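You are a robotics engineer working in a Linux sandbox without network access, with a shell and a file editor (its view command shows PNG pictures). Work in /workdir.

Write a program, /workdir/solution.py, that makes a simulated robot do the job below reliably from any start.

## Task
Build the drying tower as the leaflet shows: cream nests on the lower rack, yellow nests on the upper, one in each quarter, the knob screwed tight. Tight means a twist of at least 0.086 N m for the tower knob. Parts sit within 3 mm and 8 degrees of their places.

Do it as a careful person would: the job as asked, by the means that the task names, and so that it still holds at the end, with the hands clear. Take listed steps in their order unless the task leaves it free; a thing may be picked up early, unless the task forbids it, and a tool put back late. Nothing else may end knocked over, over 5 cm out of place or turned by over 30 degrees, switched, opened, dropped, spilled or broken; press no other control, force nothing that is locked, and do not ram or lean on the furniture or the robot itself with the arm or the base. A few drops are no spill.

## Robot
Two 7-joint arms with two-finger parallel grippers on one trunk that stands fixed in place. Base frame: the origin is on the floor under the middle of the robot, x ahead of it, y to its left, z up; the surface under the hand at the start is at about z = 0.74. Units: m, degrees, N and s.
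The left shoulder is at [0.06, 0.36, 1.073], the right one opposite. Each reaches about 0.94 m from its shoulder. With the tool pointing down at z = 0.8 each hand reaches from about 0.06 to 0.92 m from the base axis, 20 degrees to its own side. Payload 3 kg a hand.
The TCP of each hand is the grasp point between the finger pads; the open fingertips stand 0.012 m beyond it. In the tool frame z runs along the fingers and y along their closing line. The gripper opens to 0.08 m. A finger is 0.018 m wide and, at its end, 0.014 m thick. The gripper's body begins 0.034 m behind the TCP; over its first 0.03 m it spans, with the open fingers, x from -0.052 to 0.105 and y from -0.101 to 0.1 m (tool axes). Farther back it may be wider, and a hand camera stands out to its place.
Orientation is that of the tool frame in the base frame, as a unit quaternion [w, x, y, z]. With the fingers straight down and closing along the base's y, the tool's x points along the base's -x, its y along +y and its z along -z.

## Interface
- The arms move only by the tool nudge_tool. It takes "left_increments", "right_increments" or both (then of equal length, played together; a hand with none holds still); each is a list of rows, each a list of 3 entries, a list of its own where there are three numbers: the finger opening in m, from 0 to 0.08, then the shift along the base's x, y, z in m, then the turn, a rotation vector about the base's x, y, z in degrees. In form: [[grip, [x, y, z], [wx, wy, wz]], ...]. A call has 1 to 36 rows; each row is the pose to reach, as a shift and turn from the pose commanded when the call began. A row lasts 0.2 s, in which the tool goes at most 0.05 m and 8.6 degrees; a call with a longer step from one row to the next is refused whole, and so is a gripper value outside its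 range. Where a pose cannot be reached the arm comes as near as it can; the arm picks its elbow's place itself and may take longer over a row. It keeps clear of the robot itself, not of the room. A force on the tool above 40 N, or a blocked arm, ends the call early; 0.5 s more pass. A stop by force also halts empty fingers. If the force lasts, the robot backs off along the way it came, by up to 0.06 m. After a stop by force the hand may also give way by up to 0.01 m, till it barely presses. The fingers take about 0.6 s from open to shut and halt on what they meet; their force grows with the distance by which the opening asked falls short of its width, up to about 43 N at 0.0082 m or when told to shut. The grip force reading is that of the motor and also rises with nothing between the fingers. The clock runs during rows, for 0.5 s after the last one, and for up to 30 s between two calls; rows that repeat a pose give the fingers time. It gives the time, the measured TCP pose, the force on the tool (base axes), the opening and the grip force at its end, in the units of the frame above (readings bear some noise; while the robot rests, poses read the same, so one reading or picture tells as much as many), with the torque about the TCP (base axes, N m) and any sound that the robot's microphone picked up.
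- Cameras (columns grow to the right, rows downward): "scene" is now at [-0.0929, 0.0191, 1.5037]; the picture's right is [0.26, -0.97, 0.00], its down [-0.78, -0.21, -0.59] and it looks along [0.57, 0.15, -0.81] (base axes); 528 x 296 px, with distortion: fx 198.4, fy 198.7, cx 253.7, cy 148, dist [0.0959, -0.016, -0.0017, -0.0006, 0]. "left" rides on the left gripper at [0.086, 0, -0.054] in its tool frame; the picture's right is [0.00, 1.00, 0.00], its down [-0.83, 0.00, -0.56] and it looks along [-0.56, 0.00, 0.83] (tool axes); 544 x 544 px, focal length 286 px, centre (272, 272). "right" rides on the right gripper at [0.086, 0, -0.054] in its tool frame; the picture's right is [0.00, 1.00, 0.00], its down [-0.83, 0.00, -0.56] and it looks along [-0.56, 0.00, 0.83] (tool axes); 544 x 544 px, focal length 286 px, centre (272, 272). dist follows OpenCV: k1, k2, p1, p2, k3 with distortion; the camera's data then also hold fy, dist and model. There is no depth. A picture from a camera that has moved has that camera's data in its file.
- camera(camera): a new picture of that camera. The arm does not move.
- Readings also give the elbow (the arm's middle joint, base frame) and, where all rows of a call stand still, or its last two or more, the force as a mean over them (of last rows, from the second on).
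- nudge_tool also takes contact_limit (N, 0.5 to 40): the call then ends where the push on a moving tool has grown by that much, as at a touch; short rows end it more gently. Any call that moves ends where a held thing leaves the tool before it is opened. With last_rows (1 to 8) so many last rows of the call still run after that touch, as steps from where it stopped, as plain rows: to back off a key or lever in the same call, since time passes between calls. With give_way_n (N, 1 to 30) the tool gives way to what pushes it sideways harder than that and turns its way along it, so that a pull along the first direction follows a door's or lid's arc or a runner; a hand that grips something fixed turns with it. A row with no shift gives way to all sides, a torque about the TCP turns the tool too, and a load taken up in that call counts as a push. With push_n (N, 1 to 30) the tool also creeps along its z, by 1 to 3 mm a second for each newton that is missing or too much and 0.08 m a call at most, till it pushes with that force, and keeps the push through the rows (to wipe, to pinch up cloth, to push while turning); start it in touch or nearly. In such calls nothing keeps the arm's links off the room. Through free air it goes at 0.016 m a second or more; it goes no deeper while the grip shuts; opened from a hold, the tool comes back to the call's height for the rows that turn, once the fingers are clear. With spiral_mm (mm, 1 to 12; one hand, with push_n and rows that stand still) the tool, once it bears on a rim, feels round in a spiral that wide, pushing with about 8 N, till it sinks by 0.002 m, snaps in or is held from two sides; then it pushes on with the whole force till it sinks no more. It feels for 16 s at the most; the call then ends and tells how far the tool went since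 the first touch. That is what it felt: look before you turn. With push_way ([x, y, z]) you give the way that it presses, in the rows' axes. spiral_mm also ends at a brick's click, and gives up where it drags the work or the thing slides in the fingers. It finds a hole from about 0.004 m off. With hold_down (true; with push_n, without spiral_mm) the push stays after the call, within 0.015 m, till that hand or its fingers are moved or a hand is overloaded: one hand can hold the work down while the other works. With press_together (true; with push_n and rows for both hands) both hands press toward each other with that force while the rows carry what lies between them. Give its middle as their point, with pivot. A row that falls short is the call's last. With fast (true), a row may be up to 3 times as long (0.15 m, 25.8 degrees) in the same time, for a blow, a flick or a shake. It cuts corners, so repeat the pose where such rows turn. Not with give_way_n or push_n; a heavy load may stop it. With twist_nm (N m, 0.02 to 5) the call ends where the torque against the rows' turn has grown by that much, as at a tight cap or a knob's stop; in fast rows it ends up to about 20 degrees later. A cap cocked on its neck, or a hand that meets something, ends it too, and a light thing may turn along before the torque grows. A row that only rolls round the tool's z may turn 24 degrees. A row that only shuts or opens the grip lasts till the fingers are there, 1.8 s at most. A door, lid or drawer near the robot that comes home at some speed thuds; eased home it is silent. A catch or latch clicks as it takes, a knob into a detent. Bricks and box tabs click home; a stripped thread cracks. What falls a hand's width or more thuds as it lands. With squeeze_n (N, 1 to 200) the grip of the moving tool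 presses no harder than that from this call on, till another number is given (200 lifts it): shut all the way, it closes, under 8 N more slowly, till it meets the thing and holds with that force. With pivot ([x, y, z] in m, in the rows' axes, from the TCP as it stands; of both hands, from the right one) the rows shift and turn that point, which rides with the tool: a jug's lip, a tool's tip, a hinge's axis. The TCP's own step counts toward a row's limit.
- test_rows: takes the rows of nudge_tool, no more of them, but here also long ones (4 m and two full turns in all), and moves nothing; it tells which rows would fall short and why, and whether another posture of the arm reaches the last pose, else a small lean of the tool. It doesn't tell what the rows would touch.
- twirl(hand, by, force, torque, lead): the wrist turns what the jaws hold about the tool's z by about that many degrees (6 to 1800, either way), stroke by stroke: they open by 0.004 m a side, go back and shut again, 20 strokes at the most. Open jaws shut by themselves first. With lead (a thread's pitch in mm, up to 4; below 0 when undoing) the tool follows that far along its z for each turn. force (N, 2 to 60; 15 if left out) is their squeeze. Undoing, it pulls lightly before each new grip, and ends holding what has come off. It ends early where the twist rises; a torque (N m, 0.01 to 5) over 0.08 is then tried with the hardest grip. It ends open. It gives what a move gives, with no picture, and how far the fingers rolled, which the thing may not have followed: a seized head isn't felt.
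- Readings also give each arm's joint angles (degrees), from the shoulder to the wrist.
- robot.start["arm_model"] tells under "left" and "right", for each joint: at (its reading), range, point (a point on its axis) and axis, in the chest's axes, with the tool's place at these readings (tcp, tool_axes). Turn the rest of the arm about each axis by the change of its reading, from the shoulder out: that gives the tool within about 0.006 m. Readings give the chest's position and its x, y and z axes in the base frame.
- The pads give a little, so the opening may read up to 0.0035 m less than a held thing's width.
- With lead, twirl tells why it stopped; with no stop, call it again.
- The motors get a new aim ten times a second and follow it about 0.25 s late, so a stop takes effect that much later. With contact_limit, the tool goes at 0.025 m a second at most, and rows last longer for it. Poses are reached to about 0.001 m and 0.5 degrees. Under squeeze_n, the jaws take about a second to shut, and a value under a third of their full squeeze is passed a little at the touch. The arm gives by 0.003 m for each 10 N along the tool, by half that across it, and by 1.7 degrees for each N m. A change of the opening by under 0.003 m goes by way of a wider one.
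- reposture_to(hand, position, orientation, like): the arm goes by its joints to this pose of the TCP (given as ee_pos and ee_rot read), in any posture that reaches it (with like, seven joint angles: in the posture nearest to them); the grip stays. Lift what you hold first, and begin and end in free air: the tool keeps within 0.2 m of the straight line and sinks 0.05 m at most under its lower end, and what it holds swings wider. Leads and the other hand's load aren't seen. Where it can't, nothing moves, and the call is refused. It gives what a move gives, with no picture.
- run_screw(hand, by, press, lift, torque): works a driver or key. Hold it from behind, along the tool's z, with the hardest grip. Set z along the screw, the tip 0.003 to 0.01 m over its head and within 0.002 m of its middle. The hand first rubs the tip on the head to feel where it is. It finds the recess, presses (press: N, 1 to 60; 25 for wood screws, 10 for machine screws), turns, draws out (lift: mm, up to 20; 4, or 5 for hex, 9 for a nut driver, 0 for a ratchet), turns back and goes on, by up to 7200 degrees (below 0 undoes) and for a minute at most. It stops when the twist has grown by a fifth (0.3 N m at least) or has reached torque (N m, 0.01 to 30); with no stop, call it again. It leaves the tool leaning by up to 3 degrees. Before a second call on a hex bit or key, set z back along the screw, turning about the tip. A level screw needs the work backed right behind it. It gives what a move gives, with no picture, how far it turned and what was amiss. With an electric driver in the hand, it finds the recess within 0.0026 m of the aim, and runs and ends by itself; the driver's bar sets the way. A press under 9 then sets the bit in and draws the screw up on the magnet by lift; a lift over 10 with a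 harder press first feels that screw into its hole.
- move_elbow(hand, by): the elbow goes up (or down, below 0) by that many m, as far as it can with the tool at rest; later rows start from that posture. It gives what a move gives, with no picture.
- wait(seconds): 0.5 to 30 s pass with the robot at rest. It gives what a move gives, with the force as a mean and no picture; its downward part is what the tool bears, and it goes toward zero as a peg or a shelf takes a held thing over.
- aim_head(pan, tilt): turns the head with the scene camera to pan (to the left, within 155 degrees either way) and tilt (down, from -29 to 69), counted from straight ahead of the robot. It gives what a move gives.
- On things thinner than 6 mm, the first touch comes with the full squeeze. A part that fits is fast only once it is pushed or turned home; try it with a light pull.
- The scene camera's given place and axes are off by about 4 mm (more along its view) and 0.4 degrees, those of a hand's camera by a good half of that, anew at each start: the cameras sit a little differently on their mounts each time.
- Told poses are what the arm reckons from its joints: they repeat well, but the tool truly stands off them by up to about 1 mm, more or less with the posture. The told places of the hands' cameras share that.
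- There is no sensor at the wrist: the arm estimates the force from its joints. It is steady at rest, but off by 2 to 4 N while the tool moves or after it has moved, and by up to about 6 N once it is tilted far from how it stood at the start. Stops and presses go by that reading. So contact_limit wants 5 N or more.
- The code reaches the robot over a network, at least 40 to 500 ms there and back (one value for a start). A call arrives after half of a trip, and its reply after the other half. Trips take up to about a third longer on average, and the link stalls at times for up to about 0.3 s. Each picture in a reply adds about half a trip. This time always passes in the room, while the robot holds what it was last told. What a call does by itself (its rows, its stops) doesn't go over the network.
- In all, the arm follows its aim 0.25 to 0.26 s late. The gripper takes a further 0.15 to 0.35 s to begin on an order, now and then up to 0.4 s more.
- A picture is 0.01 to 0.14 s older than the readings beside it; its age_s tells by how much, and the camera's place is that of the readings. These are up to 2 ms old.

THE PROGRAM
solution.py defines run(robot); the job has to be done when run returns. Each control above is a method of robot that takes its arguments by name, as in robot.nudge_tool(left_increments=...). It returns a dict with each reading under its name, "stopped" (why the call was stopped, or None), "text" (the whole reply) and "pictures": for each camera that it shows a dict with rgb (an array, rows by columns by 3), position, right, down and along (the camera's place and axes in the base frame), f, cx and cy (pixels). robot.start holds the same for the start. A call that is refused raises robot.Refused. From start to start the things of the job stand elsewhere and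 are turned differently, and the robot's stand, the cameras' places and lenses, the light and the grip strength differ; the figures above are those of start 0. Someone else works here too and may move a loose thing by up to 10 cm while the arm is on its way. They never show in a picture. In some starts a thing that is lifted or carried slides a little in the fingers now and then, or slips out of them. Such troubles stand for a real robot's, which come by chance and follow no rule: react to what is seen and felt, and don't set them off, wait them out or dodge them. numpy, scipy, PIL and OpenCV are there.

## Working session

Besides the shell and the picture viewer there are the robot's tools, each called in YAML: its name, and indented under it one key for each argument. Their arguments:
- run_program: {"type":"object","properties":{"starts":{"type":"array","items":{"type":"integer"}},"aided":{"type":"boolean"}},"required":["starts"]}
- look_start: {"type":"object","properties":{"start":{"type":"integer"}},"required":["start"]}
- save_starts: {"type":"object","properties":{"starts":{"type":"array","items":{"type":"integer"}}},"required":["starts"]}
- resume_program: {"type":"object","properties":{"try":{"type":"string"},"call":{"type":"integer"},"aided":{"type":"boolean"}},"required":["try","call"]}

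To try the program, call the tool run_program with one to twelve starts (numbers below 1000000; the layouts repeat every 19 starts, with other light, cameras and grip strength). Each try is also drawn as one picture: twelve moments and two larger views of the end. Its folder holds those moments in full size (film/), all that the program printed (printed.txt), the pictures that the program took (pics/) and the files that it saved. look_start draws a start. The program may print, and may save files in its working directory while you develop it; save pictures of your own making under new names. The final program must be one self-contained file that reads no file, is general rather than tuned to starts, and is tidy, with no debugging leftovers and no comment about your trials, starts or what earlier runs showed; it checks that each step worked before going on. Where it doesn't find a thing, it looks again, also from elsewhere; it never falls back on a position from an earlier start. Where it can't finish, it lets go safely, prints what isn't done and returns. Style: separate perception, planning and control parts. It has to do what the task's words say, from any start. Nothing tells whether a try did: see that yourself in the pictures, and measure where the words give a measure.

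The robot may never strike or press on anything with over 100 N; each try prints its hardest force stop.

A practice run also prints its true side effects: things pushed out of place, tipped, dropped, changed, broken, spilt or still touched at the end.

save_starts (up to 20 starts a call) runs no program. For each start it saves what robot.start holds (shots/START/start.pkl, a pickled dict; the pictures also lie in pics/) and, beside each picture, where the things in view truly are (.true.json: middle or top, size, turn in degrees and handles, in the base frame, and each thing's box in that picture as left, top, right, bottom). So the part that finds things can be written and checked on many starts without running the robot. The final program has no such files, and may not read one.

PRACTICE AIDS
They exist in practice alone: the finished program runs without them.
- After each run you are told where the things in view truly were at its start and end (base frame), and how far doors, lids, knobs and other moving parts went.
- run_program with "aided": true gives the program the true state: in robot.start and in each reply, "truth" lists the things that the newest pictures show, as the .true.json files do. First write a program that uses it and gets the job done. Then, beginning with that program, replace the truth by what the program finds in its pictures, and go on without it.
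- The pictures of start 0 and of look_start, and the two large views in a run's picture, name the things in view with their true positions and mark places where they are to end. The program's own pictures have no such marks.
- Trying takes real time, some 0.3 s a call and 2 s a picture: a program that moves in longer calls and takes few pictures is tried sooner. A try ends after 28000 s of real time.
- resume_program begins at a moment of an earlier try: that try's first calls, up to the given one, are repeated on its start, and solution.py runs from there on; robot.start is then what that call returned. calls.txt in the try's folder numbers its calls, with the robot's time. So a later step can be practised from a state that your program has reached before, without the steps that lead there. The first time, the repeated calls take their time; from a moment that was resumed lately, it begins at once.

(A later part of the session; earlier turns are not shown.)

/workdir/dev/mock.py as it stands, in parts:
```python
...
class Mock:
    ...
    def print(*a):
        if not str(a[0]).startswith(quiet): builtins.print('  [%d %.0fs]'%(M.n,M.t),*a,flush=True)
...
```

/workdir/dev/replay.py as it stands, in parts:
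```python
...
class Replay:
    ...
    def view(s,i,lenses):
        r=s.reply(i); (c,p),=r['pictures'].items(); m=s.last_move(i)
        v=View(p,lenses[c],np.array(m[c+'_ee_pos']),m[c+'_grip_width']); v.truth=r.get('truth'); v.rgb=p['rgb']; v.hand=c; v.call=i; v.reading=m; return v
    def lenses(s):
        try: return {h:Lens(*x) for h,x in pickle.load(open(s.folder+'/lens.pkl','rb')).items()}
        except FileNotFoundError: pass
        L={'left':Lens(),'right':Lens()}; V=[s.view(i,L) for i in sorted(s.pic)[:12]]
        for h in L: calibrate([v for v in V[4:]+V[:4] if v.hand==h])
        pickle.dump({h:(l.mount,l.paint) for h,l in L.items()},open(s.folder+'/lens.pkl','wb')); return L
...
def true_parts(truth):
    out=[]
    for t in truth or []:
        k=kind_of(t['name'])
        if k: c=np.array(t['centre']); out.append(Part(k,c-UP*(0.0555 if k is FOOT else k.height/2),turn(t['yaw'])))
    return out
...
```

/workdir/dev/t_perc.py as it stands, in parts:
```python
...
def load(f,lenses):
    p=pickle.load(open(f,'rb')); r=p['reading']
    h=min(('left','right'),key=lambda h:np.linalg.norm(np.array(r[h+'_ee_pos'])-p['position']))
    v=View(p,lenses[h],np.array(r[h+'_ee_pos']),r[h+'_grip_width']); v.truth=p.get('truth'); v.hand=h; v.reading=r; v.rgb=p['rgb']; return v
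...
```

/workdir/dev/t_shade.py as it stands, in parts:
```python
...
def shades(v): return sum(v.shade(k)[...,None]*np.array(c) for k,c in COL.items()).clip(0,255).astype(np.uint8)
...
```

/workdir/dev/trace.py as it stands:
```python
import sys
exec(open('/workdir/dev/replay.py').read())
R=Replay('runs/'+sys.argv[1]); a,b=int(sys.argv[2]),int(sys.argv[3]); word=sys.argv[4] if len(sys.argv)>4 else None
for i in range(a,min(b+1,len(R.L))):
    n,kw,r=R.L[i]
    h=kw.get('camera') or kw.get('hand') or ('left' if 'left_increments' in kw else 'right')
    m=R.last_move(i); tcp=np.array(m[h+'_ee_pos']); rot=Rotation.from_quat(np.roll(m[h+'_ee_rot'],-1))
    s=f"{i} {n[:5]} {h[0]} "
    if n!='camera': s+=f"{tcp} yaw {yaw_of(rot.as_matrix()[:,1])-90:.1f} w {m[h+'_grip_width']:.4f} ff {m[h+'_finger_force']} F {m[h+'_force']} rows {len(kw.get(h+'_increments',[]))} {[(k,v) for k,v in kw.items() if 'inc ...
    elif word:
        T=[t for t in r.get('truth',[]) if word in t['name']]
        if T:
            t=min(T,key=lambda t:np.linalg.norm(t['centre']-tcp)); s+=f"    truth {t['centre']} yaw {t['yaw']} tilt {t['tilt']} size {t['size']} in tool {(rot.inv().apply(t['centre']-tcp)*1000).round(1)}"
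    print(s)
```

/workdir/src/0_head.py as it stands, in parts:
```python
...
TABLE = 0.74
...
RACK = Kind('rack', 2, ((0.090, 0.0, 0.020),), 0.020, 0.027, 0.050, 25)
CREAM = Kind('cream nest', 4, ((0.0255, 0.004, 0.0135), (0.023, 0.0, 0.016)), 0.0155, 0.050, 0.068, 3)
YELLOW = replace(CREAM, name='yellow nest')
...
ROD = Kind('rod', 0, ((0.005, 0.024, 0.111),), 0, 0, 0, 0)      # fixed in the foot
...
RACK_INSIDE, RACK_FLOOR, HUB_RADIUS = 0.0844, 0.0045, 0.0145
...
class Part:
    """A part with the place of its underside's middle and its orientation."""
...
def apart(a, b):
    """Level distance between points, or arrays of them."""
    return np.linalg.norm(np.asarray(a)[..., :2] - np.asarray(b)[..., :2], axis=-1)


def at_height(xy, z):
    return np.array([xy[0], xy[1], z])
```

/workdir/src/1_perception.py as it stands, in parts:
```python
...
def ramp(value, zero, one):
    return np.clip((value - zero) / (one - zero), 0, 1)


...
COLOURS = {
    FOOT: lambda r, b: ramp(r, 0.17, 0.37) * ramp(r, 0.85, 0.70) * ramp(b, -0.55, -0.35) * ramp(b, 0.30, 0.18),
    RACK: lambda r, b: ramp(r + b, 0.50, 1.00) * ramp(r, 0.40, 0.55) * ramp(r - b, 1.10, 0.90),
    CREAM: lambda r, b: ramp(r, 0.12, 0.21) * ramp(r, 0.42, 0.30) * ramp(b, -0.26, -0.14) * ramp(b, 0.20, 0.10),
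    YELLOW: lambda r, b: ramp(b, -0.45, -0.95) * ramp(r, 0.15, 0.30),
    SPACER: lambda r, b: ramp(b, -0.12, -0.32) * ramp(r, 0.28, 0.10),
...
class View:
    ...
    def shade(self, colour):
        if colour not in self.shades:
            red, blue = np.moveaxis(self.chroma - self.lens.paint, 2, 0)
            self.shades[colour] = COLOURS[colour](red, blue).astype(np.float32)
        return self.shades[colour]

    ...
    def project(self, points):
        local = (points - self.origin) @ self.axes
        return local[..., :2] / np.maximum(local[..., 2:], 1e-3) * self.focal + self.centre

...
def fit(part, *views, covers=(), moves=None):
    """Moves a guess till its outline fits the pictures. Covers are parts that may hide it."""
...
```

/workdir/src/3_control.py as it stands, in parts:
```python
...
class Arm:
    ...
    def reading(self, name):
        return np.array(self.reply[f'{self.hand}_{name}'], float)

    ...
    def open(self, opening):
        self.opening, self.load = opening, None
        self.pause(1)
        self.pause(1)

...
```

```bash
cd /workdir && export OMP_NUM_THREADS=1 OPENBLAS_NUM_THREADS=1; grep -n "" runs/018_start54/log.txt | sed -n 8,45p | cut -c1-200 | grep -v "in hand"; python3 dev/trace.py 018_start54 240 330 cream | cut -c1-210 | grep "squeeze\|truth"
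```

```text
8:[74 183s] Trouble: the rack slipped out of the fingers.
9:[88 210s] stock [('rac', 0.742, 0.277, 0.74), ('rac', 0.524, 0.163, 0.74), ('cre', 0.569, -0.318, 0.74), ('cre', 0.839, -0.285, 0.74), ('cre', 0.727, -0.205, 0.74), ('cre', 0.474, -0.171, 0.74), ('y
11:[102 239s] The rack went 9.1 mm down the rod.
12:[108 246s] seated [0.00026006 0.00066626 0.00017491] 0.9890053868293762
14:[130 286s] A cream nest lies 0.7 mm from its place.
16:[150 323s] A cream nest lies 2.7 mm from its place.
18:[162 343s] INJECTED DROP cream nest [ 5.80000e-01 -0.00000e+00  8.10000e-01  1.35695e+02 -6.30000e-02]
19:[162 343s] Trouble: the cream nest was let go.
20:[175 369s] stock [('rac', 0.741, 0.277, 0.74), ('cre', 0.569, -0.318, 0.74), ('cre', 0.84, -0.286, 0.74), ('yel', 0.739, -0.31, 0.74), ('yel', 0.661, -0.355, 0.74), ('yel', 0.586, -0.223, 0.74), ('
21:[181 389s] A cream nest lies 0.8 mm from its place.
22:[185 395s] A cream nest lies 1.2 mm from its place.
24:[206 434s] A cream nest lies 1.9 mm from its place.
26:[227 474s] A cream nest lies 0.1 mm from its place.
28:[249 520s] A cream nest lies 3.7 mm from its place.
29:[257 537s] Bringing a cream nest nearer.
32:[284 581s] A cream nest lies 3.7 mm from its place.
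33:[292 599s] Bringing a cream nest nearer.
36:[318 642s] A cream nest lies 3.6 mm from its place.
37:[327 663s] Bringing a cream nest nearer.
40:[353 707s] A cream nest lies 3.9 mm from its place.
41:[362 727s] Bringing a cream nest nearer.
44:[389 771s] A cream nest lies 4.5 mm from its place.
45:[398 792s] Bringing a cream nest nearer.
240 camer r     truth [0.58, -0.075, 0.822] yaw 20.0 tilt 0 size [0.051, 0.051, 0.016] in tool [-1.7  0.2  7.1]
249 camer r     truth [0.579, -0.076, 0.776] yaw 19.0 tilt 0 size [0.051, 0.051, 0.016] in tool [-1.4  0.4 63.2]
252 camer r     truth [0.579, -0.076, 0.776] yaw 19.0 tilt 0 size [0.051, 0.051, 0.016] in tool [11.7 -0.7 62.5]
255 nudge r [ 0.5797 -0.0757  0.7901] yaw 50.2 w 0.0494 ff 5.2 F [2.6, 0.5, 1.2] rows 1 [('squeeze_n', 3)] 
259 camer r     truth [0.479, -0.156, 0.798] yaw 39.0 tilt 0 size [0.051, 0.051, 0.016] in tool [ 3.6  0.5 13.2]
264 camer r     truth [0.48, -0.155, 0.748] yaw 39.0 tilt 0 size [0.051, 0.051, 0.016] in tool [13.4  0.2 63.5]
266 camer r     truth [0.48, -0.155, 0.748] yaw 39.0 tilt 0 size [0.051, 0.051, 0.016] in tool [-1.7  0.4 57.7]
269 camer r     truth [0.48, -0.155, 0.748] yaw 39.0 tilt 0 size [0.051, 0.051, 0.016] in tool [-1.2  0.1  7.5]
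270 nudge r [ 0.4793 -0.1559  0.7554] yaw 60.0 w 0.0502 ff 5.8 F [3.1, -0.3, 0.5] rows 1 [('squeeze_n', 3)] 
275 camer r     truth [0.579, -0.075, 0.822] yaw -151.0 tilt 0 size [0.051, 0.051, 0.016] in tool [-1.   0.2  7.4]
284 camer r     truth [0.58, -0.076, 0.776] yaw -151.0 tilt 0 size [0.051, 0.051, 0.016] in tool [-0.7  1.5 63.5]
287 camer r     truth [0.58, -0.076, 0.776] yaw -151.0 tilt 0 size [0.051, 0.051, 0.016] in tool [10.2 -1.3 63.8]
290 nudge r [ 0.5803 -0.0763  0.7907] yaw 50.1 w 0.0499 ff 5.2 F [3.3, 1.7, 1.3] rows 1 [('squeeze_n', 3)] 
294 camer r     truth [0.48, -0.155, 0.798] yaw -131.0 tilt 0 size [0.051, 0.051, 0.016] in tool [ 3.1 -0.4 13.7]
299 camer r     truth [0.48, -0.154, 0.748] yaw -131.0 tilt 0 size [0.051, 0.051, 0.016] in tool [12.9  0.1 64.3]
301 camer r     truth [0.48, -0.154, 0.748] yaw -131.0 tilt 0 size [0.051, 0.051, 0.016] in tool [-2.1  0.9 57.2]
304 camer r     truth [0.48, -0.154, 0.748] yaw -131.0 tilt 0 size [0.051, 0.051, 0.016] in tool [-2.   0.7  7.4]
305 nudge r [ 0.4797 -0.1561  0.7555] yaw 59.8 w 0.0494 ff 5.3 F [2.1, 0.2, 0.0] rows 1 [('squeeze_n', 3)] 
310 camer r     truth [0.579, -0.076, 0.822] yaw 35.0 tilt 0 size [0.051, 0.051, 0.016] in tool [-1.8  0.1  7.2]
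318 camer r     truth [0.579, -0.076, 0.776] yaw 35.0 tilt 0 size [0.051, 0.051, 0.016] in tool [-1.7  1.  62.7]
322 camer r     truth [0.579, -0.076, 0.776] yaw 35.0 tilt 0 size [0.051, 0.051, 0.016] in tool [11.1 -0.7 63.2]
325 nudge r [ 0.5796 -0.0757  0.79  ] yaw 40.0 w 0.0502 ff 2.3 F [1.3, 1.2, 1.2] rows 1 [('squeeze_n', 3)] 
329 camer r     truth [0.48, -0.155, 0.797] yaw 64.0 tilt 0 size [0.051, 0.051, 0.016] in tool [ 3.3  0.2 14.1]
```

```bash
cd /workdir && export OMP_NUM_THREADS=1 OPENBLAS_NUM_THREADS=1; grep "cream nest lies" runs/018_start54/log.txt; python3 dev/trace.py 018_start54 238 258 "pink mesh" | cut -c1-210; python3 dev/show.py /tmp/a.png 018_start54:249:cream 018_start54:284:cream 018_start54:252:cream
```

```text
[130 286s] A cream nest lies 0.7 mm from its place.
[150 323s] A cream nest lies 2.7 mm from its place.
[181 389s] A cream nest lies 0.8 mm from its place.
[185 395s] A cream nest lies 1.2 mm from its place.
[206 434s] A cream nest lies 1.9 mm from its place.
[227 474s] A cream nest lies 0.1 mm from its place.
[249 520s] A cream nest lies 3.7 mm from its place.
[284 581s] A cream nest lies 3.7 mm from its place.
[318 642s] A cream nest lies 3.6 mm from its place.
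[353 707s] A cream nest lies 3.9 mm from its place.
[389 771s] A cream nest lies 4.5 mm from its place.
[423 834s] A cream nest lies 3.9 mm from its place.
[458 899s] A cream nest lies 3.9 mm from its place.
[492 962s] A cream nest lies 2.9 mm from its place.
[517 1009s] A cream nest lies 0.3 mm from its place.
238 nudge r [ 0.6508 -0.1506  0.8504] yaw -184.5 w 0.0502 ff 4.8 F [2.2, 0.7, 0.5] rows 20 [] 
239 nudge r [ 0.581  -0.0736  0.8291] yaw -134.4 w 0.0502 ff 3.6 F [0.3, 0.4, 1.0] rows 12 [] 
240 camer r     truth [0.618, -0.036, 0.774] yaw 90.0 tilt 0 size [0.18, 0.18, 0.02] in tool [52.5 -0.1 55.4]
241 nudge r [ 0.5801 -0.0753  0.8085] yaw -134.4 w 0.0502 ff 4.8 F [2.0, 1.3, 1.4] rows 4 [] 
242 nudge r [ 0.5801 -0.0755  0.7885] yaw -134.9 w 0.0502 ff 4.6 F [1.1, -0.1, 1.8] rows 5 [('contact_limit', 5)] 
243 nudge r [ 0.5801 -0.0755  0.7886] yaw -134.9 w 0.0602 ff 0.1 F [1.2, -0.1, 1.8] rows 1 [] 
244 nudge r [ 0.5801 -0.0755  0.7886] yaw -134.9 w 0.0602 ff 0.1 F [1.3, 0.1, 1.8] rows 1 [] 
245 nudge r [ 0.5812 -0.0755  0.8388] yaw -134.9 w 0.0602 ff 0.0 F [1.4, -0.7, 1.0] rows 6 [] 
246 nudge r [ 0.4984 -0.1207  1.0597] yaw -134.9 w 0.0602 ff 0.0 F [1.0, -0.4, 1.3] rows 13 [] 
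247 repos r [ 0.4985 -0.1197  1.0599] yaw -174.6 w 0.0602 ff 0.1 F [2.3, 0.6, 1.0] rows 0 [('hand', 'right'), ('position', [0.49867594364557244, -0.1200762278000228, 1.06]), ('orientation', [-0.0, -0.9989190565
248 nudge r [ 0.5805 -0.0758  0.8392] yaw -174.6 w 0.0602 ff 0.0 F [0.5, 2.1, 0.6] rows 13 [] 
249 camer r     truth [0.618, -0.036, 0.774] yaw 90.0 tilt 0 size [0.18, 0.18, 0.02] in tool [ 41.2 -35.7  65.3]
250 nudge r [ 0.5565 -0.0764  0.8401] yaw -267.6 w 0.0602 ff 0.0 F [3.4, 0.4, 3.2] rows 20 [] 
251 nudge r [ 0.5777 -0.0767  0.8396] yaw 50.1 w 0.0602 ff 0.1 F [2.0, -0.3, 0.1] rows 8 [] 
252 camer r     truth [0.618, -0.036, 0.774] yaw 90.0 tilt 0 size [0.18, 0.18, 0.02] in tool [-42.4  -5.   75.9]
253 nudge r [ 0.58   -0.0759  0.8256] yaw 50.1 w 0.0602 ff 0.1 F [3.4, -1.7, 0.2] rows 3 [] 
254 nudge r [ 0.5798 -0.0757  0.7908] yaw 50.2 w 0.0602 ff 0.0 F [3.2, -0.6, 0.4] rows 8 [('contact_limit', 6)] 
255 nudge r [ 0.5797 -0.0757  0.7901] yaw 50.2 w 0.0494 ff 5.2 F [2.6, 0.5, 1.2] rows 1 [('squeeze_n', 3)] 
256 nudge r [ 0.5797 -0.0757  0.7901] yaw 50.2 w 0.0494 ff 5.4 F [2.7, 0.6, 1.1] rows 2 [] 
257 nudge r [ 0.5794 -0.0755  0.8403] yaw 50.1 w 0.0494 ff 5.7 F [3.3, 0.7, -0.1] rows 6 [] 
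258 nudge r [ 0.4797 -0.1555  0.8117] yaw 69.9 w 0.0494 ff 5.5 F [2.1, 0.2, 0.2] rows 9 [] 
018_start54:249:cream right [ 0.5805 -0.0758  0.8392] true [ 0.579 -0.076  0.768] err [-1.7 -1.   0. ] m0.93 s1.00 paint [-0.18 -0.17]
018_start54:284:cream right [ 0.5805 -0.0742  0.8395] true [ 0.58  -0.076  0.768] err [-2.7 -1.3  0. ] m0.93 s1.00 paint [-0.18 -0.17]
018_start54:252:cream right [ 0.5777 -0.0767  0.8396] true [ 0.579 -0.076  0.768] err [1.  0.5 0. ] m0.97 s1.00 paint [-0.18 -0.17]
```

View /tmp/a.png

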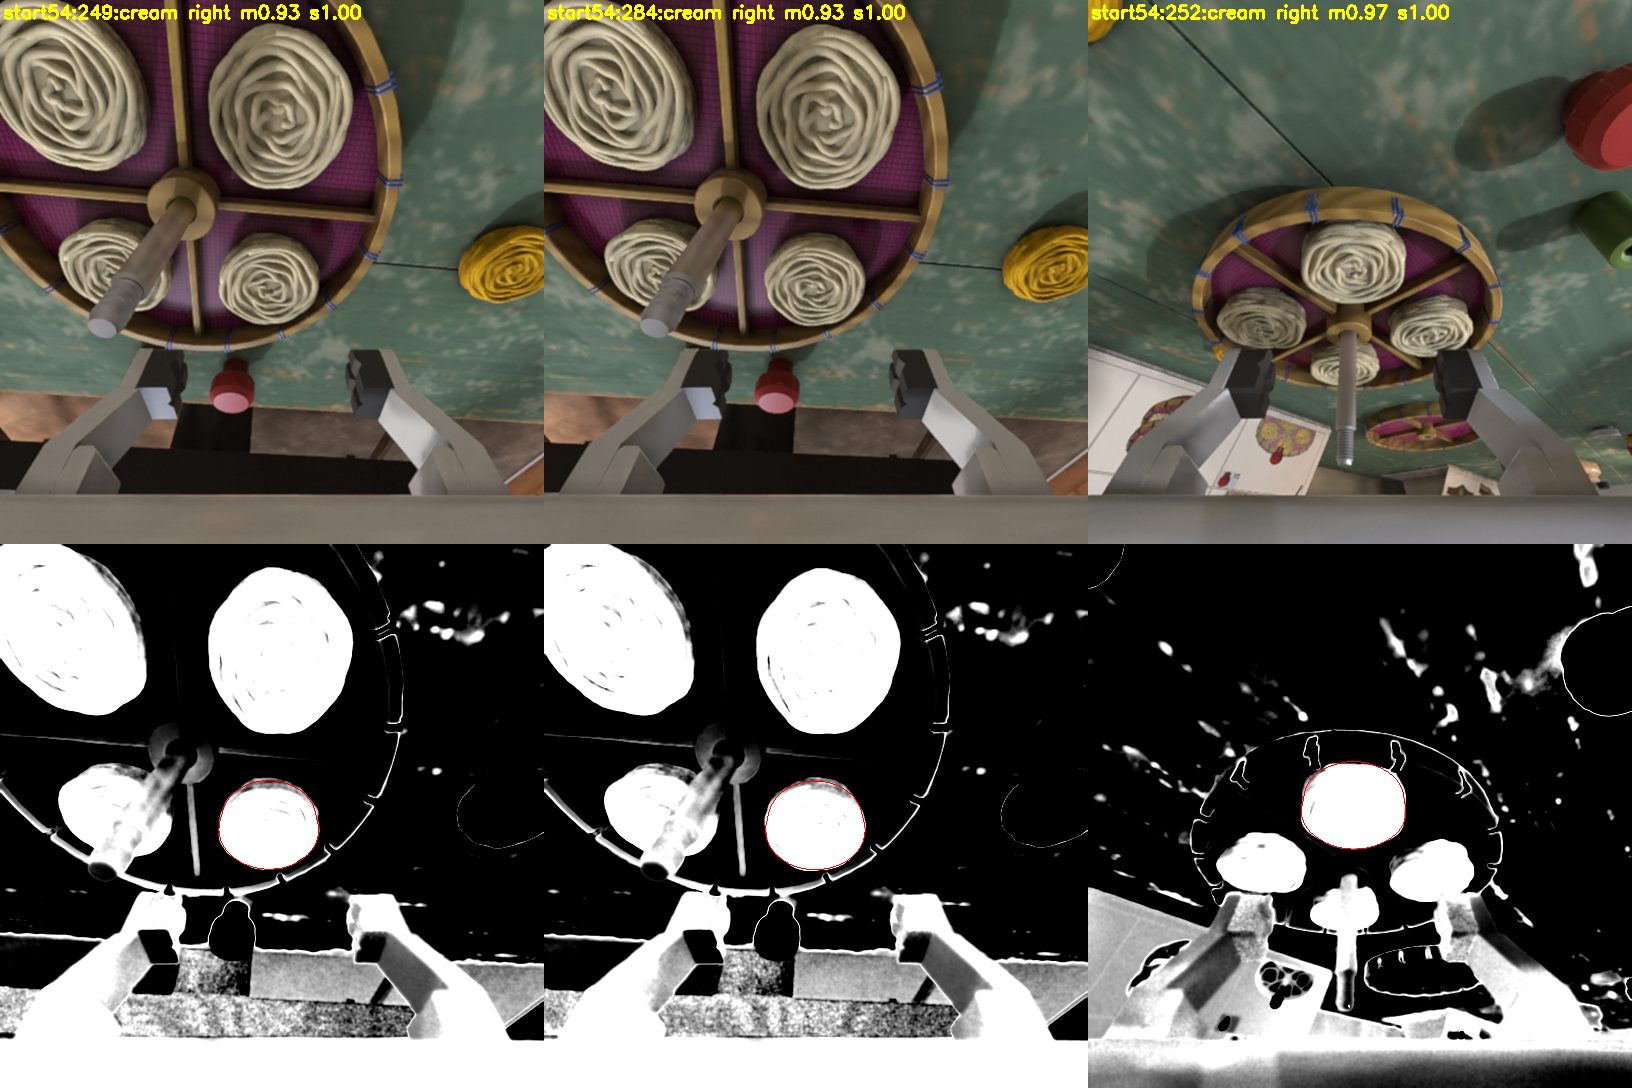

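```bash
cd /workdir && cat dev/nests.py dev/final.py; ls dev; python3 dev/final.py runs/018_*
```

```text
"""nests.py RUN: true nest errors against their rack, whenever they change."""
import sys
exec(open('/workdir/dev/replay.py').read())
for run in sys.argv[1:]:
    R=Replay('/workdir/runs/'+run); last={}; print(run); racks={}
    for i,(n,kw,r) in enumerate(R.L):
        if n!='camera' and i: continue
        T=r.get('truth') or []
        foot=[t for t in T if 'foot' in t['name']]
        for t in T:
            if 'pink mesh' in t['name'] and round(t['centre'][2],3) in(.773,.774,.775,.827,.828,.829): racks[t['centre'][2]>.8]=t
        out=[]
        for t in T:
            if 'steamed' in t['name'] and t['centre'][2]>.77:
                k=racks.get(t['centre'][2]>.8)
                if not k: continue
                d=np.array(t['centre'][:2])-k['centre'][:2]
                if np.hypot(*d)>.08 or abs(t['centre'][2]-k['centre'][2]-.002)>.004: continue
                a=yaw_of(d); a+=wrap(k['yaw']+45-a,90); e=(d-NEST_CIRCLE*heading(a))*1000; key=(t['name'][0],round(wrap(a-k['yaw'])))
                if key not in last or np.hypot(*(e-last[key]))>1.6: out.append((key,e.round(1).tolist())); last[key]=e
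        if out: print(' ',i,out)
"""final.py RUNS: each nest's true error against its rack, averaged over the pictures since it was last moved, and in the last picture."""
import sys
exec(open('/workdir/dev/replay.py').read())
allv=[]
for run in sys.argv[1:]:
    R=Replay(run); hist={}; racks={}
    for i,(n,kw,r) in enumerate(R.L):
        if n!='camera': continue
        T=r.get('truth') or []; fresh={}
        for t in T:
            if 'pink mesh' in t['name'] and round(t['centre'][2],3) in(.773,.774,.775,.827,.828,.829): fresh[t['centre'][2]>.8]=t
        for t in T:
            if 'steamed' in t['name'] and t['centre'][2]>.77:
                k=fresh.get(t['centre'][2]>.8)
                if not k: continue
                d=np.array(t['centre'][:2])-k['centre'][:2]
                if np.hypot(*d)>.08 or abs(t['centre'][2]-k['centre'][2]-.002)>.004: continue
                d=turn(-k['yaw']).apply(np.r_[d,0])[:2]; a=yaw_of(d); a+=wrap(45-a,90); e=(d-NEST_CIRCLE*heading(a))*1000
                hist.setdefault((t['name'][0],round(wrap(a))),[]).append((i,e,t['tilt']))
    out=[]
    for key,h in sorted(hist.items()):
        e=np.mean([x[1] for x in h[-2:]],0); out.append('%s%.1f(%d)'%(key[0],np.hypot(*e),len(R.L)-h[-1][0])); allv.append(np.hypot(*e))
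    print(run[-11:],' '.join(out))
print('n',len(allv),'rms %.2f'%np.sqrt(np.mean(np.square(allv))),'top',np.sort(allv)[-6:].round(1))
base.py
base2.py
cal0.py
cal007.pkl
cal0L.npy
cal1.py
carry.py
ed.py
final.py
joints.py
mk.sh
mock.py
mockdrop.py
mont.py
nests.py
ov.py
replay.py
show.py
stats.py
t_budget.py
t_load.py
t_nest.py
t_nest2.py
t_newfit.py
t_perc.py
t_plan.py
t_rod.py
t_shade.py
t_shape.py
t_shape2.py
t_survey.py
trace.py
wrap.py
x_drop.py
018_start38 c0.3(4) c0.3(4) c0.8(4) c0.7(4) y0.5(4) y0.1(4) y1.5(4) y0.6(4)
018_start39 c0.4(4) c1.0(4) c0.6(4) c0.6(4) y1.0(4) y1.5(4) y0.1(4) y0.6(4)
018_start41 c1.9(2) c1.2(2) c0.6(2) c0.6(2) y0.6(2) y0.6(2) y0.5(2) y0.9(2)
018_start42 c1.1(2) c0.9(2) c0.2(2) c1.2(2)
018_start43 c1.2(2) c0.2(2) c0.2(2) c0.9(2)
018_start45 c1.6(3) c0.4(3) c0.4(3) c1.0(3) y1.3(3) y1.0(3) y1.6(3) y0.7(3)
018_start46 c1.7(3) c1.2(3) c0.1(3) c1.4(3) y1.6(3) y0.4(3) y1.9(3) y0.1(3)
018_start48 c1.1(4) c0.1(4) c1.5(4) c0.9(4) y0.9(4) y0.9(4) y1.5(4) y0.9(4)
018_start49 c0.5(4) c1.5(4) c0.5(4) c0.6(4) y1.5(4) y0.6(4) y0.6(4) y0.5(4)
018_start51 c1.3(3) c0.4(3) c1.7(3) c1.7(3) y0.6(3) y0.4(3) y1.2(3) y0.7(3)
018_start52 c0.5(5) c1.7(5) c1.3(5) c1.8(5) y1.7(5) y0.6(5) y0.9(5) y0.9(5)
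018_start54 c0.9(2) c0.6(2) c1.1(2) c1.1(2) y0.3(2) y0.9(2) y1.8(2) y0.2(2)
n 88 rms 1.02 top [1.7 1.7 1.8 1.8 1.9 1.9]
```

```bash
cd /workdir && cat dev/t_nest2.py; cat dev/t_shade.py | head -40; ls runs | wc -l; ls runs | cut -c1-3 | uniq -c
```

```text
"""Top views of nests turned into their own frame."""
import sys,re
exec(open('dev/replay.py').read())
np.set_printoptions(legacy='1.25',suppress=True)
ims=[];seen=set()
for f in sys.argv[1:]:
    R=Replay('runs/'+f); L=R.lenses()
    for m in re.finditer(r'\[(\d+) \d+s\] The (\w+) nest lies',open(f'runs/{f}/log.txt').read()):
        c=int(m[1]); v=R.view(c,L); T=true_parts(v.truth); kind=CREAM if m[2]=='cream' else YELLOW
        deck=max((t for t in T if t.kind is RACK),key=lambda t:t.pos[2]); n=min((t for t in T if t.kind is kind),key=lambda t:np.linalg.norm(t.pos-v.tcp))
        key=(f,kind.name,round(n.yaw/8))
        if key in seen: continue
        seen.add(key)
        d=fit(deck,v,[Part(ROD,at_height(deck.pos,TABLE))]).part; rod=Part(ROD,at_height(d.pos,TABLE))
        pos=at_height(n.pos+d.pos-deck.pos,deck.pos[2]+RACK_FLOOR); s=fit(Part(kind,pos),v,[rod])
        g=level_grid((-.036,-.036),(.072,.072),.0004,0.013); g=n.rot.apply(g.reshape(-1,3)).reshape(g.shape)+pos
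        im=np.dstack([v.sample(v.rgb[...,k],g) for k in (2,1,0)]).astype(np.uint8).copy()
        cv2.circle(im,(90,90),64,(255,255,0),1); e=n.rot.inv().apply(s.part.pos-pos)*1000; w=n.rot.inv().apply(v.origin-pos); w=w/np.linalg.norm(w[:2])*85
        cv2.circle(im,(int(90+w[1]),int(90+w[0])),4,(0,0,255),-1)
        cv2.putText(im,f'{e[0]:.1f} {e[1]:.1f}',(2,12),0,.45,(255,255,255),1); ims.append(im)
ims=ims[:45]
while len(ims)%9: ims.append(ims[0]*0)
cv2.imwrite('/tmp/m.png',np.vstack([np.hstack(ims[i:i+9]) for i in range(0,len(ims),9)]))
exec(open('dev/t_perc.py').read().split("if __name__")[0])
COL={FOOT:(40,90,170),RACK:(255,0,255),CREAM:(255,255,255),YELLOW:(0,255,255),SPACER:(0,255,0),KNOB:(0,0,255),'table':(60,70,0)}
def shades(v): return sum(v.shade(k)[...,None]*np.array(c) for k,c in COL.items()).clip(0,255).astype(np.uint8)
if __name__=='__main__':
    ims=[]
    for f in sys.argv[1:]:
        p=pickle.load(open(f,'rb')); v=View(p,Lens(paint=np.array([-.15,-.285])),np.zeros(3),.05)
        ims.append(np.vstack([p['rgb'][...,::-1],shades(v)]))
    cv2.imwrite('/tmp/m1.png',cv2.resize(np.hstack(ims),None,fx=.7,fy=.7,interpolation=cv2.INTER_AREA))
64
      1 002
      1 003
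      1 004
      1 005
      1 006
      6 007
      1 008
      3 009
      6 010
      1 011
     12 012
      1 013
      1 014
      3 015
      1 016
     12 017
     12 018
```

```bash
cd /workdir && export OMP_NUM_THREADS=1 OPENBLAS_NUM_THREADS=1; cat > dev/t_insp.py <<'EOF'
"""Collects inspection views of nests with the truth; pickles them small."""
import sys,re
exec(open('dev/replay.py').read())
out=[]
for f in sys.argv[2:]:
    R=Replay(f); L=R.lenses()
    for m in re.finditer(r'\[(\d+) \d+s\] A (\w+) nest lies',open(f+'/log.txt').read()):
        c=int(m[1]); kind=CREAM if m[2]=='cream' else YELLOW
        cams=sorted(j for j in R.pic if j<=c)[-2:]
        vs=[R.view(j,L) for j in cams]
        if apart(vs[0].tcp,vs[1].tcp)>.006 or abs(vs[0].tcp[2]-vs[1].tcp[2])>.003 or vs[0].reading[vs[0].hand+'_grip_width']<.055: vs=vs[1:]
        for v in vs:
            T=true_parts(v.truth)
            try:
                deck=max((t for t in T if t.kind is RACK),key=lambda t:t.pos[2]); n=min((t for t in T if t.kind is kind),key=lambda t:np.linalg.norm(t.pos-v.tcp))
            except ValueError: continue
            deck.pos[2]=.764 if kind is CREAM else .818; n.pos[2]=deck.pos[2]+RACK_FLOOR
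            rod=Part(ROD,at_height(deck.pos,TABLE)); d=fit(deck,v,covers=[rod]).part
            out.append(dict(run=f[-11:],group=c,call=v.call,kind=kind.name,deck=deck.pos,deckfit=d.pos,nest=n.pos,n=len(vs),folder=f,yaw=n.yaw))
pickle.dump(out,open(sys.argv[1],'wb')); print(len(out))
EOF
python3 dev/t_insp.py /tmp/i17.pkl runs/017_* & python3 dev/t_insp.py /tmp/i18.pkl runs/018_*; wait
```

```text
231
486
```

```bash
cd /workdir && export OMP_NUM_THREADS=1 OPENBLAS_NUM_THREADS=1; cat > dev/t_flank.py <<'EOF'
"""Chroma across the near flank of cream nests in racks."""
import sys
exec(open('dev/replay.py').read())
np.set_printoptions(legacy='1.25',suppress=True,linewidth=200,precision=2)
D=[d for d in pickle.load(open('/tmp/i17.pkl','rb'))+pickle.load(open('/tmp/i18.pkl','rb')) if d['kind']=='cream nest']
RR={}; seen=set(); prof=[]
for d in D:
    if d['run'] in seen and not (d['run'].endswith('54') and d['call']==249): continue
    seen.add(d['run'])
    R=RR.setdefault(d['folder'],Replay(d['folder'])); v=R.view(d['call'],R.lenses())
    n=Part(CREAM,d['nest']+d['deckfit']-d['deck']); w=v.origin-n.pos; w=w[:2]/np.linalg.norm(w[:2])
    # pixel column through the middle, from the top face down over the near flank
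    a,b=v.project(np.array([n.pos+np.r_[w*.015,.016],n.pos+np.r_[w*.031,0]]))
    px=np.linspace(a,b,14).round().astype(int); ch=v.chroma[px[:,1],px[:,0]]-v.lens.paint
    print(d['run'],d['call']); print('  r',ch[:,0]); print('  b',ch[:,1]); print('  l',v.light[px[:,1],px[:,0]]); print('  s',v.shade(CREAM)[px[:,1],px[:,0]])
    if len(seen)>9 and not d['run'].endswith('54'): pass
EOF
python3 dev/t_flank.py | awk 'NR<=40 || /start54/{p=5} p>0{print; p--}'
```

```text
017_start19 95
  r [0.24 0.24 0.24 0.26 0.24 0.25 0.29 0.29 0.27 0.34 0.79 0.97 1.01 0.96]
  b [-0.01 -0.05 -0.   -0.07 -0.03 -0.02 -0.06 -0.04 -0.01 -0.01  0.4   0.68  0.73  0.69]
  l [5.89 5.38 5.98 5.42 5.74 6.05 5.58 5.51 5.54 4.91 4.47 4.82 4.95 5.01]
  s [1.   1.   1.   1.   1.   1.   1.   1.   1.   0.64 0.   0.   0.   0.  ]
017_start20 89
  r [0.25 0.25 0.24 0.25 0.26 0.26 0.33 0.3  0.3  0.34 0.83 0.84 0.94 0.93]
  b [-0.03 -0.03 -0.01 -0.02 -0.06 -0.02 -0.08 -0.05 -0.07 -0.03  0.42  0.51  0.66  0.58]
  l [6.05 6.06 6.12 6.31 5.99 6.15 5.69 5.78 5.51 5.37 4.57 4.89 5.27 5.25]
  s [1.   1.   1.   1.   1.   1.   0.78 0.97 0.97 0.68 0.   0.   0.   0.  ]
017_start22 75
  r [0.23 0.24 0.24 0.23 0.24 0.26 0.33 0.38 0.37 0.41 0.69 0.93 0.96 0.94]
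  b [-0.03 -0.   -0.05  0.02 -0.03 -0.01 -0.11 -0.13 -0.16 -0.17  0.16  0.6   0.67  0.65]
  l [5.81 6.21 5.99 6.39 5.95 6.21 5.51 5.27 5.15 4.88 4.23 5.04 5.29 5.44]
  s [1.   1.   1.   1.   1.   1.   0.75 0.37 0.32 0.05 0.   0.   0.   0.  ]
017_start24 127
  r [0.28 0.24 0.24 0.26 0.24 0.25 0.26 0.39 0.43 0.42 0.55 0.8  1.   0.98]
  b [-0.12  0.01  0.02 -0.06 -0.01 -0.02 -0.02 -0.16 -0.16 -0.12 -0.05  0.44  0.7   0.68]
  l [5.46 6.26 6.34 5.76 6.27 6.24 6.19 5.22 5.07 5.16 4.74 4.71 5.24 5.28]
  s [1.   1.   1.   1.   1.   1.   1.   0.2  0.   0.03 0.   0.   0.   0.  ]
017_start25 108
  r [0.25 0.24 0.25 0.25 0.24 0.24 0.26 0.27 0.26 0.28 0.77 0.97 1.03 1.04]
  b [-0.03  0.02 -0.   -0.01  0.01  0.01  0.01 -0.04 -0.02  0.01  0.42  0.64  0.68  0.7 ]
  l [6.01 6.37 6.21 6.27 6.4  6.36 6.34 5.99 6.19 6.05 5.12 5.25 5.22 5.21]
  s [1. 1. 1. 1. 1. 1. 1. 1. 1. 1. 0. 0. 0. 0.]
017_start26 77
  r [0.24 0.25 0.27 0.24 0.25 0.28 0.36 0.33 0.32 0.38 0.89 0.88 0.84 0.77]
  b [-0.02 -0.03 -0.14 -0.01 -0.02 -0.08 -0.16 -0.19 -0.16 -0.11  0.1   0.27  0.27  0.2 ]
  l [5.99 5.98 5.27 5.97 5.84 5.57 5.21 4.96 5.06 4.88 3.85 4.25 4.32 4.19]
  s [1.   1.   1.   1.   1.   1.   0.46 0.45 0.68 0.35 0.   0.   0.   0.  ]
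017_start29 105
  r [0.25 0.28 0.25 0.26 0.25 0.26 0.28 0.3  0.29 0.28 0.51 0.93 0.84 0.84]
  b [-0.04 -0.08 -0.01 -0.08 -0.02 -0.03 -0.05 -0.06 -0.06 -0.04  0.1   0.52  0.45  0.48]
  l [5.99 5.42 5.99 5.49 6.06 6.11 5.85 5.46 5.39 5.52 4.84 4.76 4.87 4.91]
  s [1.   1.   1.   1.   1.   1.   1.   0.99 1.   1.   0.   0.   0.   0.  ]
017_start30 76
  r [0.26 0.23 0.26 0.25 0.24 0.23 0.24 0.24 0.23 0.66 0.86 0.64 0.71 0.51]
  b [-0.05 -0.   -0.04 -0.03  0.01  0.03  0.02  0.    0.01  0.22  0.34  0.19  0.14 -0.26]
  l [5.67 6.08 5.64 5.8  5.97 6.23 6.07 5.93 5.97 4.41 4.43 4.56 4.26 4.61]
  s [1. 1. 1. 1. 1. 1. 1. 1. 1. 0. 0. 0. 0. 0.]
017_start31 76
  r [0.26 0.23 0.25 0.24 0.24 0.24 0.24 0.25 0.24 0.32 0.96 0.8  0.65 0.7 ]
  b [-0.03  0.03 -0.05 -0.01  0.03 -0.02 -0.   -0.    0.02  0.11  0.58  0.39  0.25  0.26]
  l [5.69 6.12 5.9  6.08 6.23 6.06 6.12 5.96 6.15 5.8  4.89 4.91 4.74 4.56]
018_start54 126
  r [0.24 0.24 0.24 0.23 0.25 0.24 0.28 0.31 0.33 0.39 0.7  1.01 1.   0.99]
  b [-0.01  0.    0.01 -0.   -0.02  0.01 -0.05 -0.08 -0.11 -0.16  0.25  0.69  0.68  0.69]
  l [6.07 6.11 6.11 5.81 5.64 6.01 5.59 5.42 5.4  4.79 4.49 4.9  5.   5.04]
  s [1.   1.   1.   1.   1.   1.   1.   0.89 0.79 0.21 0.   0.   0.   0.  ]
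018_start54 249
  r [0.25 0.28 0.24 0.28 0.23 0.24 0.29 0.34 0.33 0.33 0.81 0.88 0.86 0.9 ]
  b [-0.04 -0.12  0.02 -0.09  0.01 -0.   -0.1  -0.19 -0.19 -0.19  0.06  0.31  0.34  0.4 ]
  l [5.94 5.21 6.25 5.55 6.29 6.24 5.71 5.37 5.28 5.11 3.91 4.33 4.57 4.55]
  s [1.   1.   1.   1.   1.   1.   1.   0.41 0.47 0.46 0.   0.   0.   0.  ]
```

```bash
cd /workdir && export OMP_NUM_THREADS=1 OPENBLAS_NUM_THREADS=1; cat > dev/t_var.py <<'EOF'
import sys
exec(open('dev/replay.py').read())
D=pickle.load(open(sys.argv[1],'rb'))
base=COLOURS[CREAM]
VAR={'now':base,
 'w1':lambda r,b: ramp(r,.12,.21)*ramp(r,.48,.38)*ramp(b,-.32,-.20)*ramp(b,.20,.10),
 'w2':lambda r,b: ramp(r,.12,.21)*ramp(r,.54,.42)*ramp(b,-.36,-.24)*ramp(b,.20,.10),
 'w3':lambda r,b: ramp(r,.12,.21)*ramp(r,.45,.36)*ramp(b,-.30,-.20)*ramp(b,.20,.10),
 'w4':lambda r,b: ramp(r,.12,.21)*ramp(r+b,.45,.33)*ramp(r-b,.72,.58)*ramp(b,.20,.10)}
RR={}; out=[]
for d in D:
    R=RR.setdefault(d['folder'],Replay(d['folder'])); v=R.view(d['call'],R.lenses()); kind=CREAM if d['kind'][0]=='c' else YELLOW
    n=Part(kind,d['nest']+d['deckfit']-d['deck']); w=v.origin-n.pos; w=w[:2]/np.linalg.norm(w[:2]); rod=Part(ROD,at_height(d['deckfit'],TABLE)); d['w']=w; d['e']={}
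    for k,f in VAR.items() if kind is CREAM else [('now',base)]:
        COLOURS[CREAM]=f; v.shades.clear(); s=fit(n,v,covers=[rod]); d['e'][k]=((s.part.xy-n.xy)*1000,s.match)
pickle.dump(D,open(sys.argv[1]+'.v','wb'))
EOF
python3 dev/t_var.py /tmp/i17.pkl & python3 dev/t_var.py /tmp/i18.pkl; wait
cat > dev/t_var2.py <<'EOF'
import pickle,numpy as np,collections
D=pickle.load(open('/tmp/i17.pkl.v','rb'))+pickle.load(open('/tmp/i18.pkl.v','rb'))
for kind in('cream nest','yellow nest'):
    E=[d for d in D if d['kind']==kind]
    for k in E[0]['e']:
        uv=np.array([[d['e'][k][0]@d['w'],d['w'][0]*d['e'][k][0][1]-d['w'][1]*d['e'][k][0][0]] for d in E]); ok=np.abs(uv).max(1)<6
        G=collections.defaultdict(list)
        for d in E: G[d['run'],d['group']].append(d['e'][k][0])
        g=np.array([np.hypot(*np.mean(x,0)) for x in G.values() if len(x)==2]); g1=np.array([np.hypot(*x[0]) for x in G.values() if len(x)==1])
        print(kind,k,len(E),ok.sum(),'mean',uv[ok].mean(0).round(2),'sd',uv[ok].std(0).round(2),'| two views n%d rms %.2f max %.1f'%(len(g),np.sqrt((g**2).mean()),g.max()),'| one n%d rms %.2f max %.1f'%(len(g1),np.sqrt((g1**2).mean()),g1.max()),'match %.2f min %.2f'%(np.mean([d['e'][k][1] for d in E]),np.min([d['e'][k][1] for d in E])))
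EOF
python3 dev/t_var2.py
```

```text
cream nest now 366 366 mean [-0.27 -0.01] sd [0.77 0.59] | two views n164 rms 0.94 max 3.3 | one n38 rms 1.01 max 1.9 match 0.95 min 0.59
cream nest w1 366 366 mean [ 0.15 -0.03] sd [0.55 0.54] | two views n164 rms 0.71 max 1.9 | one n38 rms 0.76 max 1.6 match 0.96 min 0.54
cream nest w2 366 366 mean [ 0.27 -0.04] sd [0.51 0.52] | two views n164 rms 0.68 max 1.6 | one n38 rms 0.78 max 1.6 match 0.95 min 0.50
cream nest w3 366 366 mean [ 0.06 -0.02] sd [0.58 0.55] | two views n164 rms 0.73 max 2.1 | one n38 rms 0.77 max 1.6 match 0.97 min 0.56
cream nest w4 366 366 mean [ 0.08 -0.04] sd [0.52 0.53] | two views n164 rms 0.67 max 1.7 | one n38 rms 0.70 max 1.4 match 0.97 min 0.50
yellow nest now 351 351 mean [ 0.06 -0.03] sd [0.53 0.69] | two views n159 rms 0.74 max 1.8 | one n33 rms 0.88 max 1.9 match 0.88 min 0.69
```

```bash
cd /workdir && cat dev/t_survey.py; python3 - <<'EOF'
import pickle,numpy as np
D=pickle.load(open('/tmp/i17.pkl.v','rb'))+pickle.load(open('/tmp/i18.pkl.v','rb'))
E=[d for d in D if d['kind'][0]=='c']
for d in sorted(E,key=lambda d:d['e']['w4'][1])[:8]: print(d['run'],d['call'],{k:(v[0].round(1).tolist(),round(v[1],2)) for k,v in d['e'].items() if k in('now','w4','w3')})
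EOF
```

```text
exec(open('dev/t_perc.py').read().split("if __name__")[0])
cal=pickle.load(open('dev/cal007.pkl','rb'));ims=[]
for s in cal:
    L={h:Lens(*cal[s][h]) for h in cal[s]}
    V=[load(f'runs/007_start{s}/s{h}{k}.pkl',L) for h in 'LR' for k in (0,1,3,5)]
    T={(t['name'],tuple(t['centre'])):t for v in V for t in v.truth}.values()
    t=time.time(); P=find_loose(V,{k:k.count for k in KINDS},[]); t1=time.time()-t
    e=[min((apart(p.pos,t['centre']) for t in T if kind_of(t['name']) is p.kind),default=1) for p in P]
    lo={};hi={}
    for k in KINDS:
        for v in V:
            for g in detect(k,v):
                true=any(kind_of(t['name']) is k and apart(g.part.pos,t['centre'])<.01 for t in T)
                if not true: print('   false',k.name,g.part.xy.round(3),'m%.2f s%.2f t%.2f'%(g.match,g.seen,g.on_table))
                else: lo.setdefault(k.name,[]).append(round(float(g.match),2))
    t=time.time(); R=Room(V,P); print(s,len(P),np.round(np.array(e)*1000,1),'%.1fs %.1fs'%(t1,time.time()-t),{k:(min(x),max(x)) for k,x in lo.items()})
    H=(R.slices[:-1]<0).sum(0); im=cv2.applyColorMap((H*17).astype(np.uint8),cv2.COLORMAP_JET); im[R.bare>0]=(80,120,80)
    im=cv2.resize(im,None,fx=2,fy=2,interpolation=0)
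    for p in P: cv2.circle(im,tuple(((p.xy-AREA_CORNER)/.0025).astype(int)[::-1].tolist()),int(p.kind.radius/.0025),(255,255,255),1)
    ims.append(im[::-1,::-1])
cv2.imwrite('/tmp/m1.png',np.vstack([np.hstack(ims[i:i+3]) for i in (0,3)]))
018_start46 326 {'now': ([-0.3, 0.8], np.float64(0.59)), 'w3': ([-0.2, 0.8], np.float64(0.56)), 'w4': ([-0.0, 0.7], np.float64(0.5))}
018_start46 211 {'now': ([-0.3, 0.7], np.float64(0.6)), 'w3': ([-0.2, 0.7], np.float64(0.57)), 'w4': ([-0.0, 0.6], np.float64(0.52))}
017_start19 143 {'now': ([-0.1, 0.3], np.float64(0.64)), 'w3': ([-0.0, 0.3], np.float64(0.62)), 'w4': ([0.2, 0.1], np.float64(0.57))}
018_start46 215 {'now': ([-0.1, 0.6], np.float64(0.67)), 'w3': ([0.0, 0.7], np.float64(0.63)), 'w4': ([0.1, 0.5], np.float64(0.59))}
018_start46 324 {'now': ([0.0, 0.5], np.float64(0.66)), 'w3': ([0.1, 0.5], np.float64(0.63)), 'w4': ([0.2, 0.4], np.float64(0.59))}
017_start19 145 {'now': ([0.6, -0.6], np.float64(0.7)), 'w3': ([0.8, -0.6], np.float64(0.67)), 'w4': ([0.9, -0.8], np.float64(0.62))}
018_start46 318 {'now': ([0.4, 1.0], np.float64(0.72)), 'w3': ([0.5, 1.1], np.float64(0.71)), 'w4': ([0.6, 1.0], np.float64(0.7))}
018_start46 217 {'now': ([0.3, 0.9], np.float64(0.72)), 'w3': ([0.4, 1.0], np.float64(0.71)), 'w4': ([0.4, 0.9], np.float64(0.7))}
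```

```bash
cd /workdir && export OMP_NUM_THREADS=1 OPENBLAS_NUM_THREADS=1; python3 dev/show.py /tmp/a.png 018_start46:326:cream 018_start46:215:cream 017_start19:143:cream
```

```text
018_start46:326:cream left [ 0.6662 -0.039   0.8387] true [ 0.667 -0.039  0.768] err [ 0.4 -0.1  0. ] m0.59 s1.00 paint [-0.14 -0.25]
018_start46:215:cream left [ 0.6659 -0.0402  0.8392] true [ 0.667 -0.039  0.768] err [ 0.1 -0.2  0. ] m0.66 s1.00 paint [-0.14 -0.25]
017_start19:143:cream left [0.6114 0.053  0.8391] true [0.611 0.054 0.768] err [ 0.1 -0.2  0. ] m0.63 s1.00 paint [-0.15 -0.27]
```

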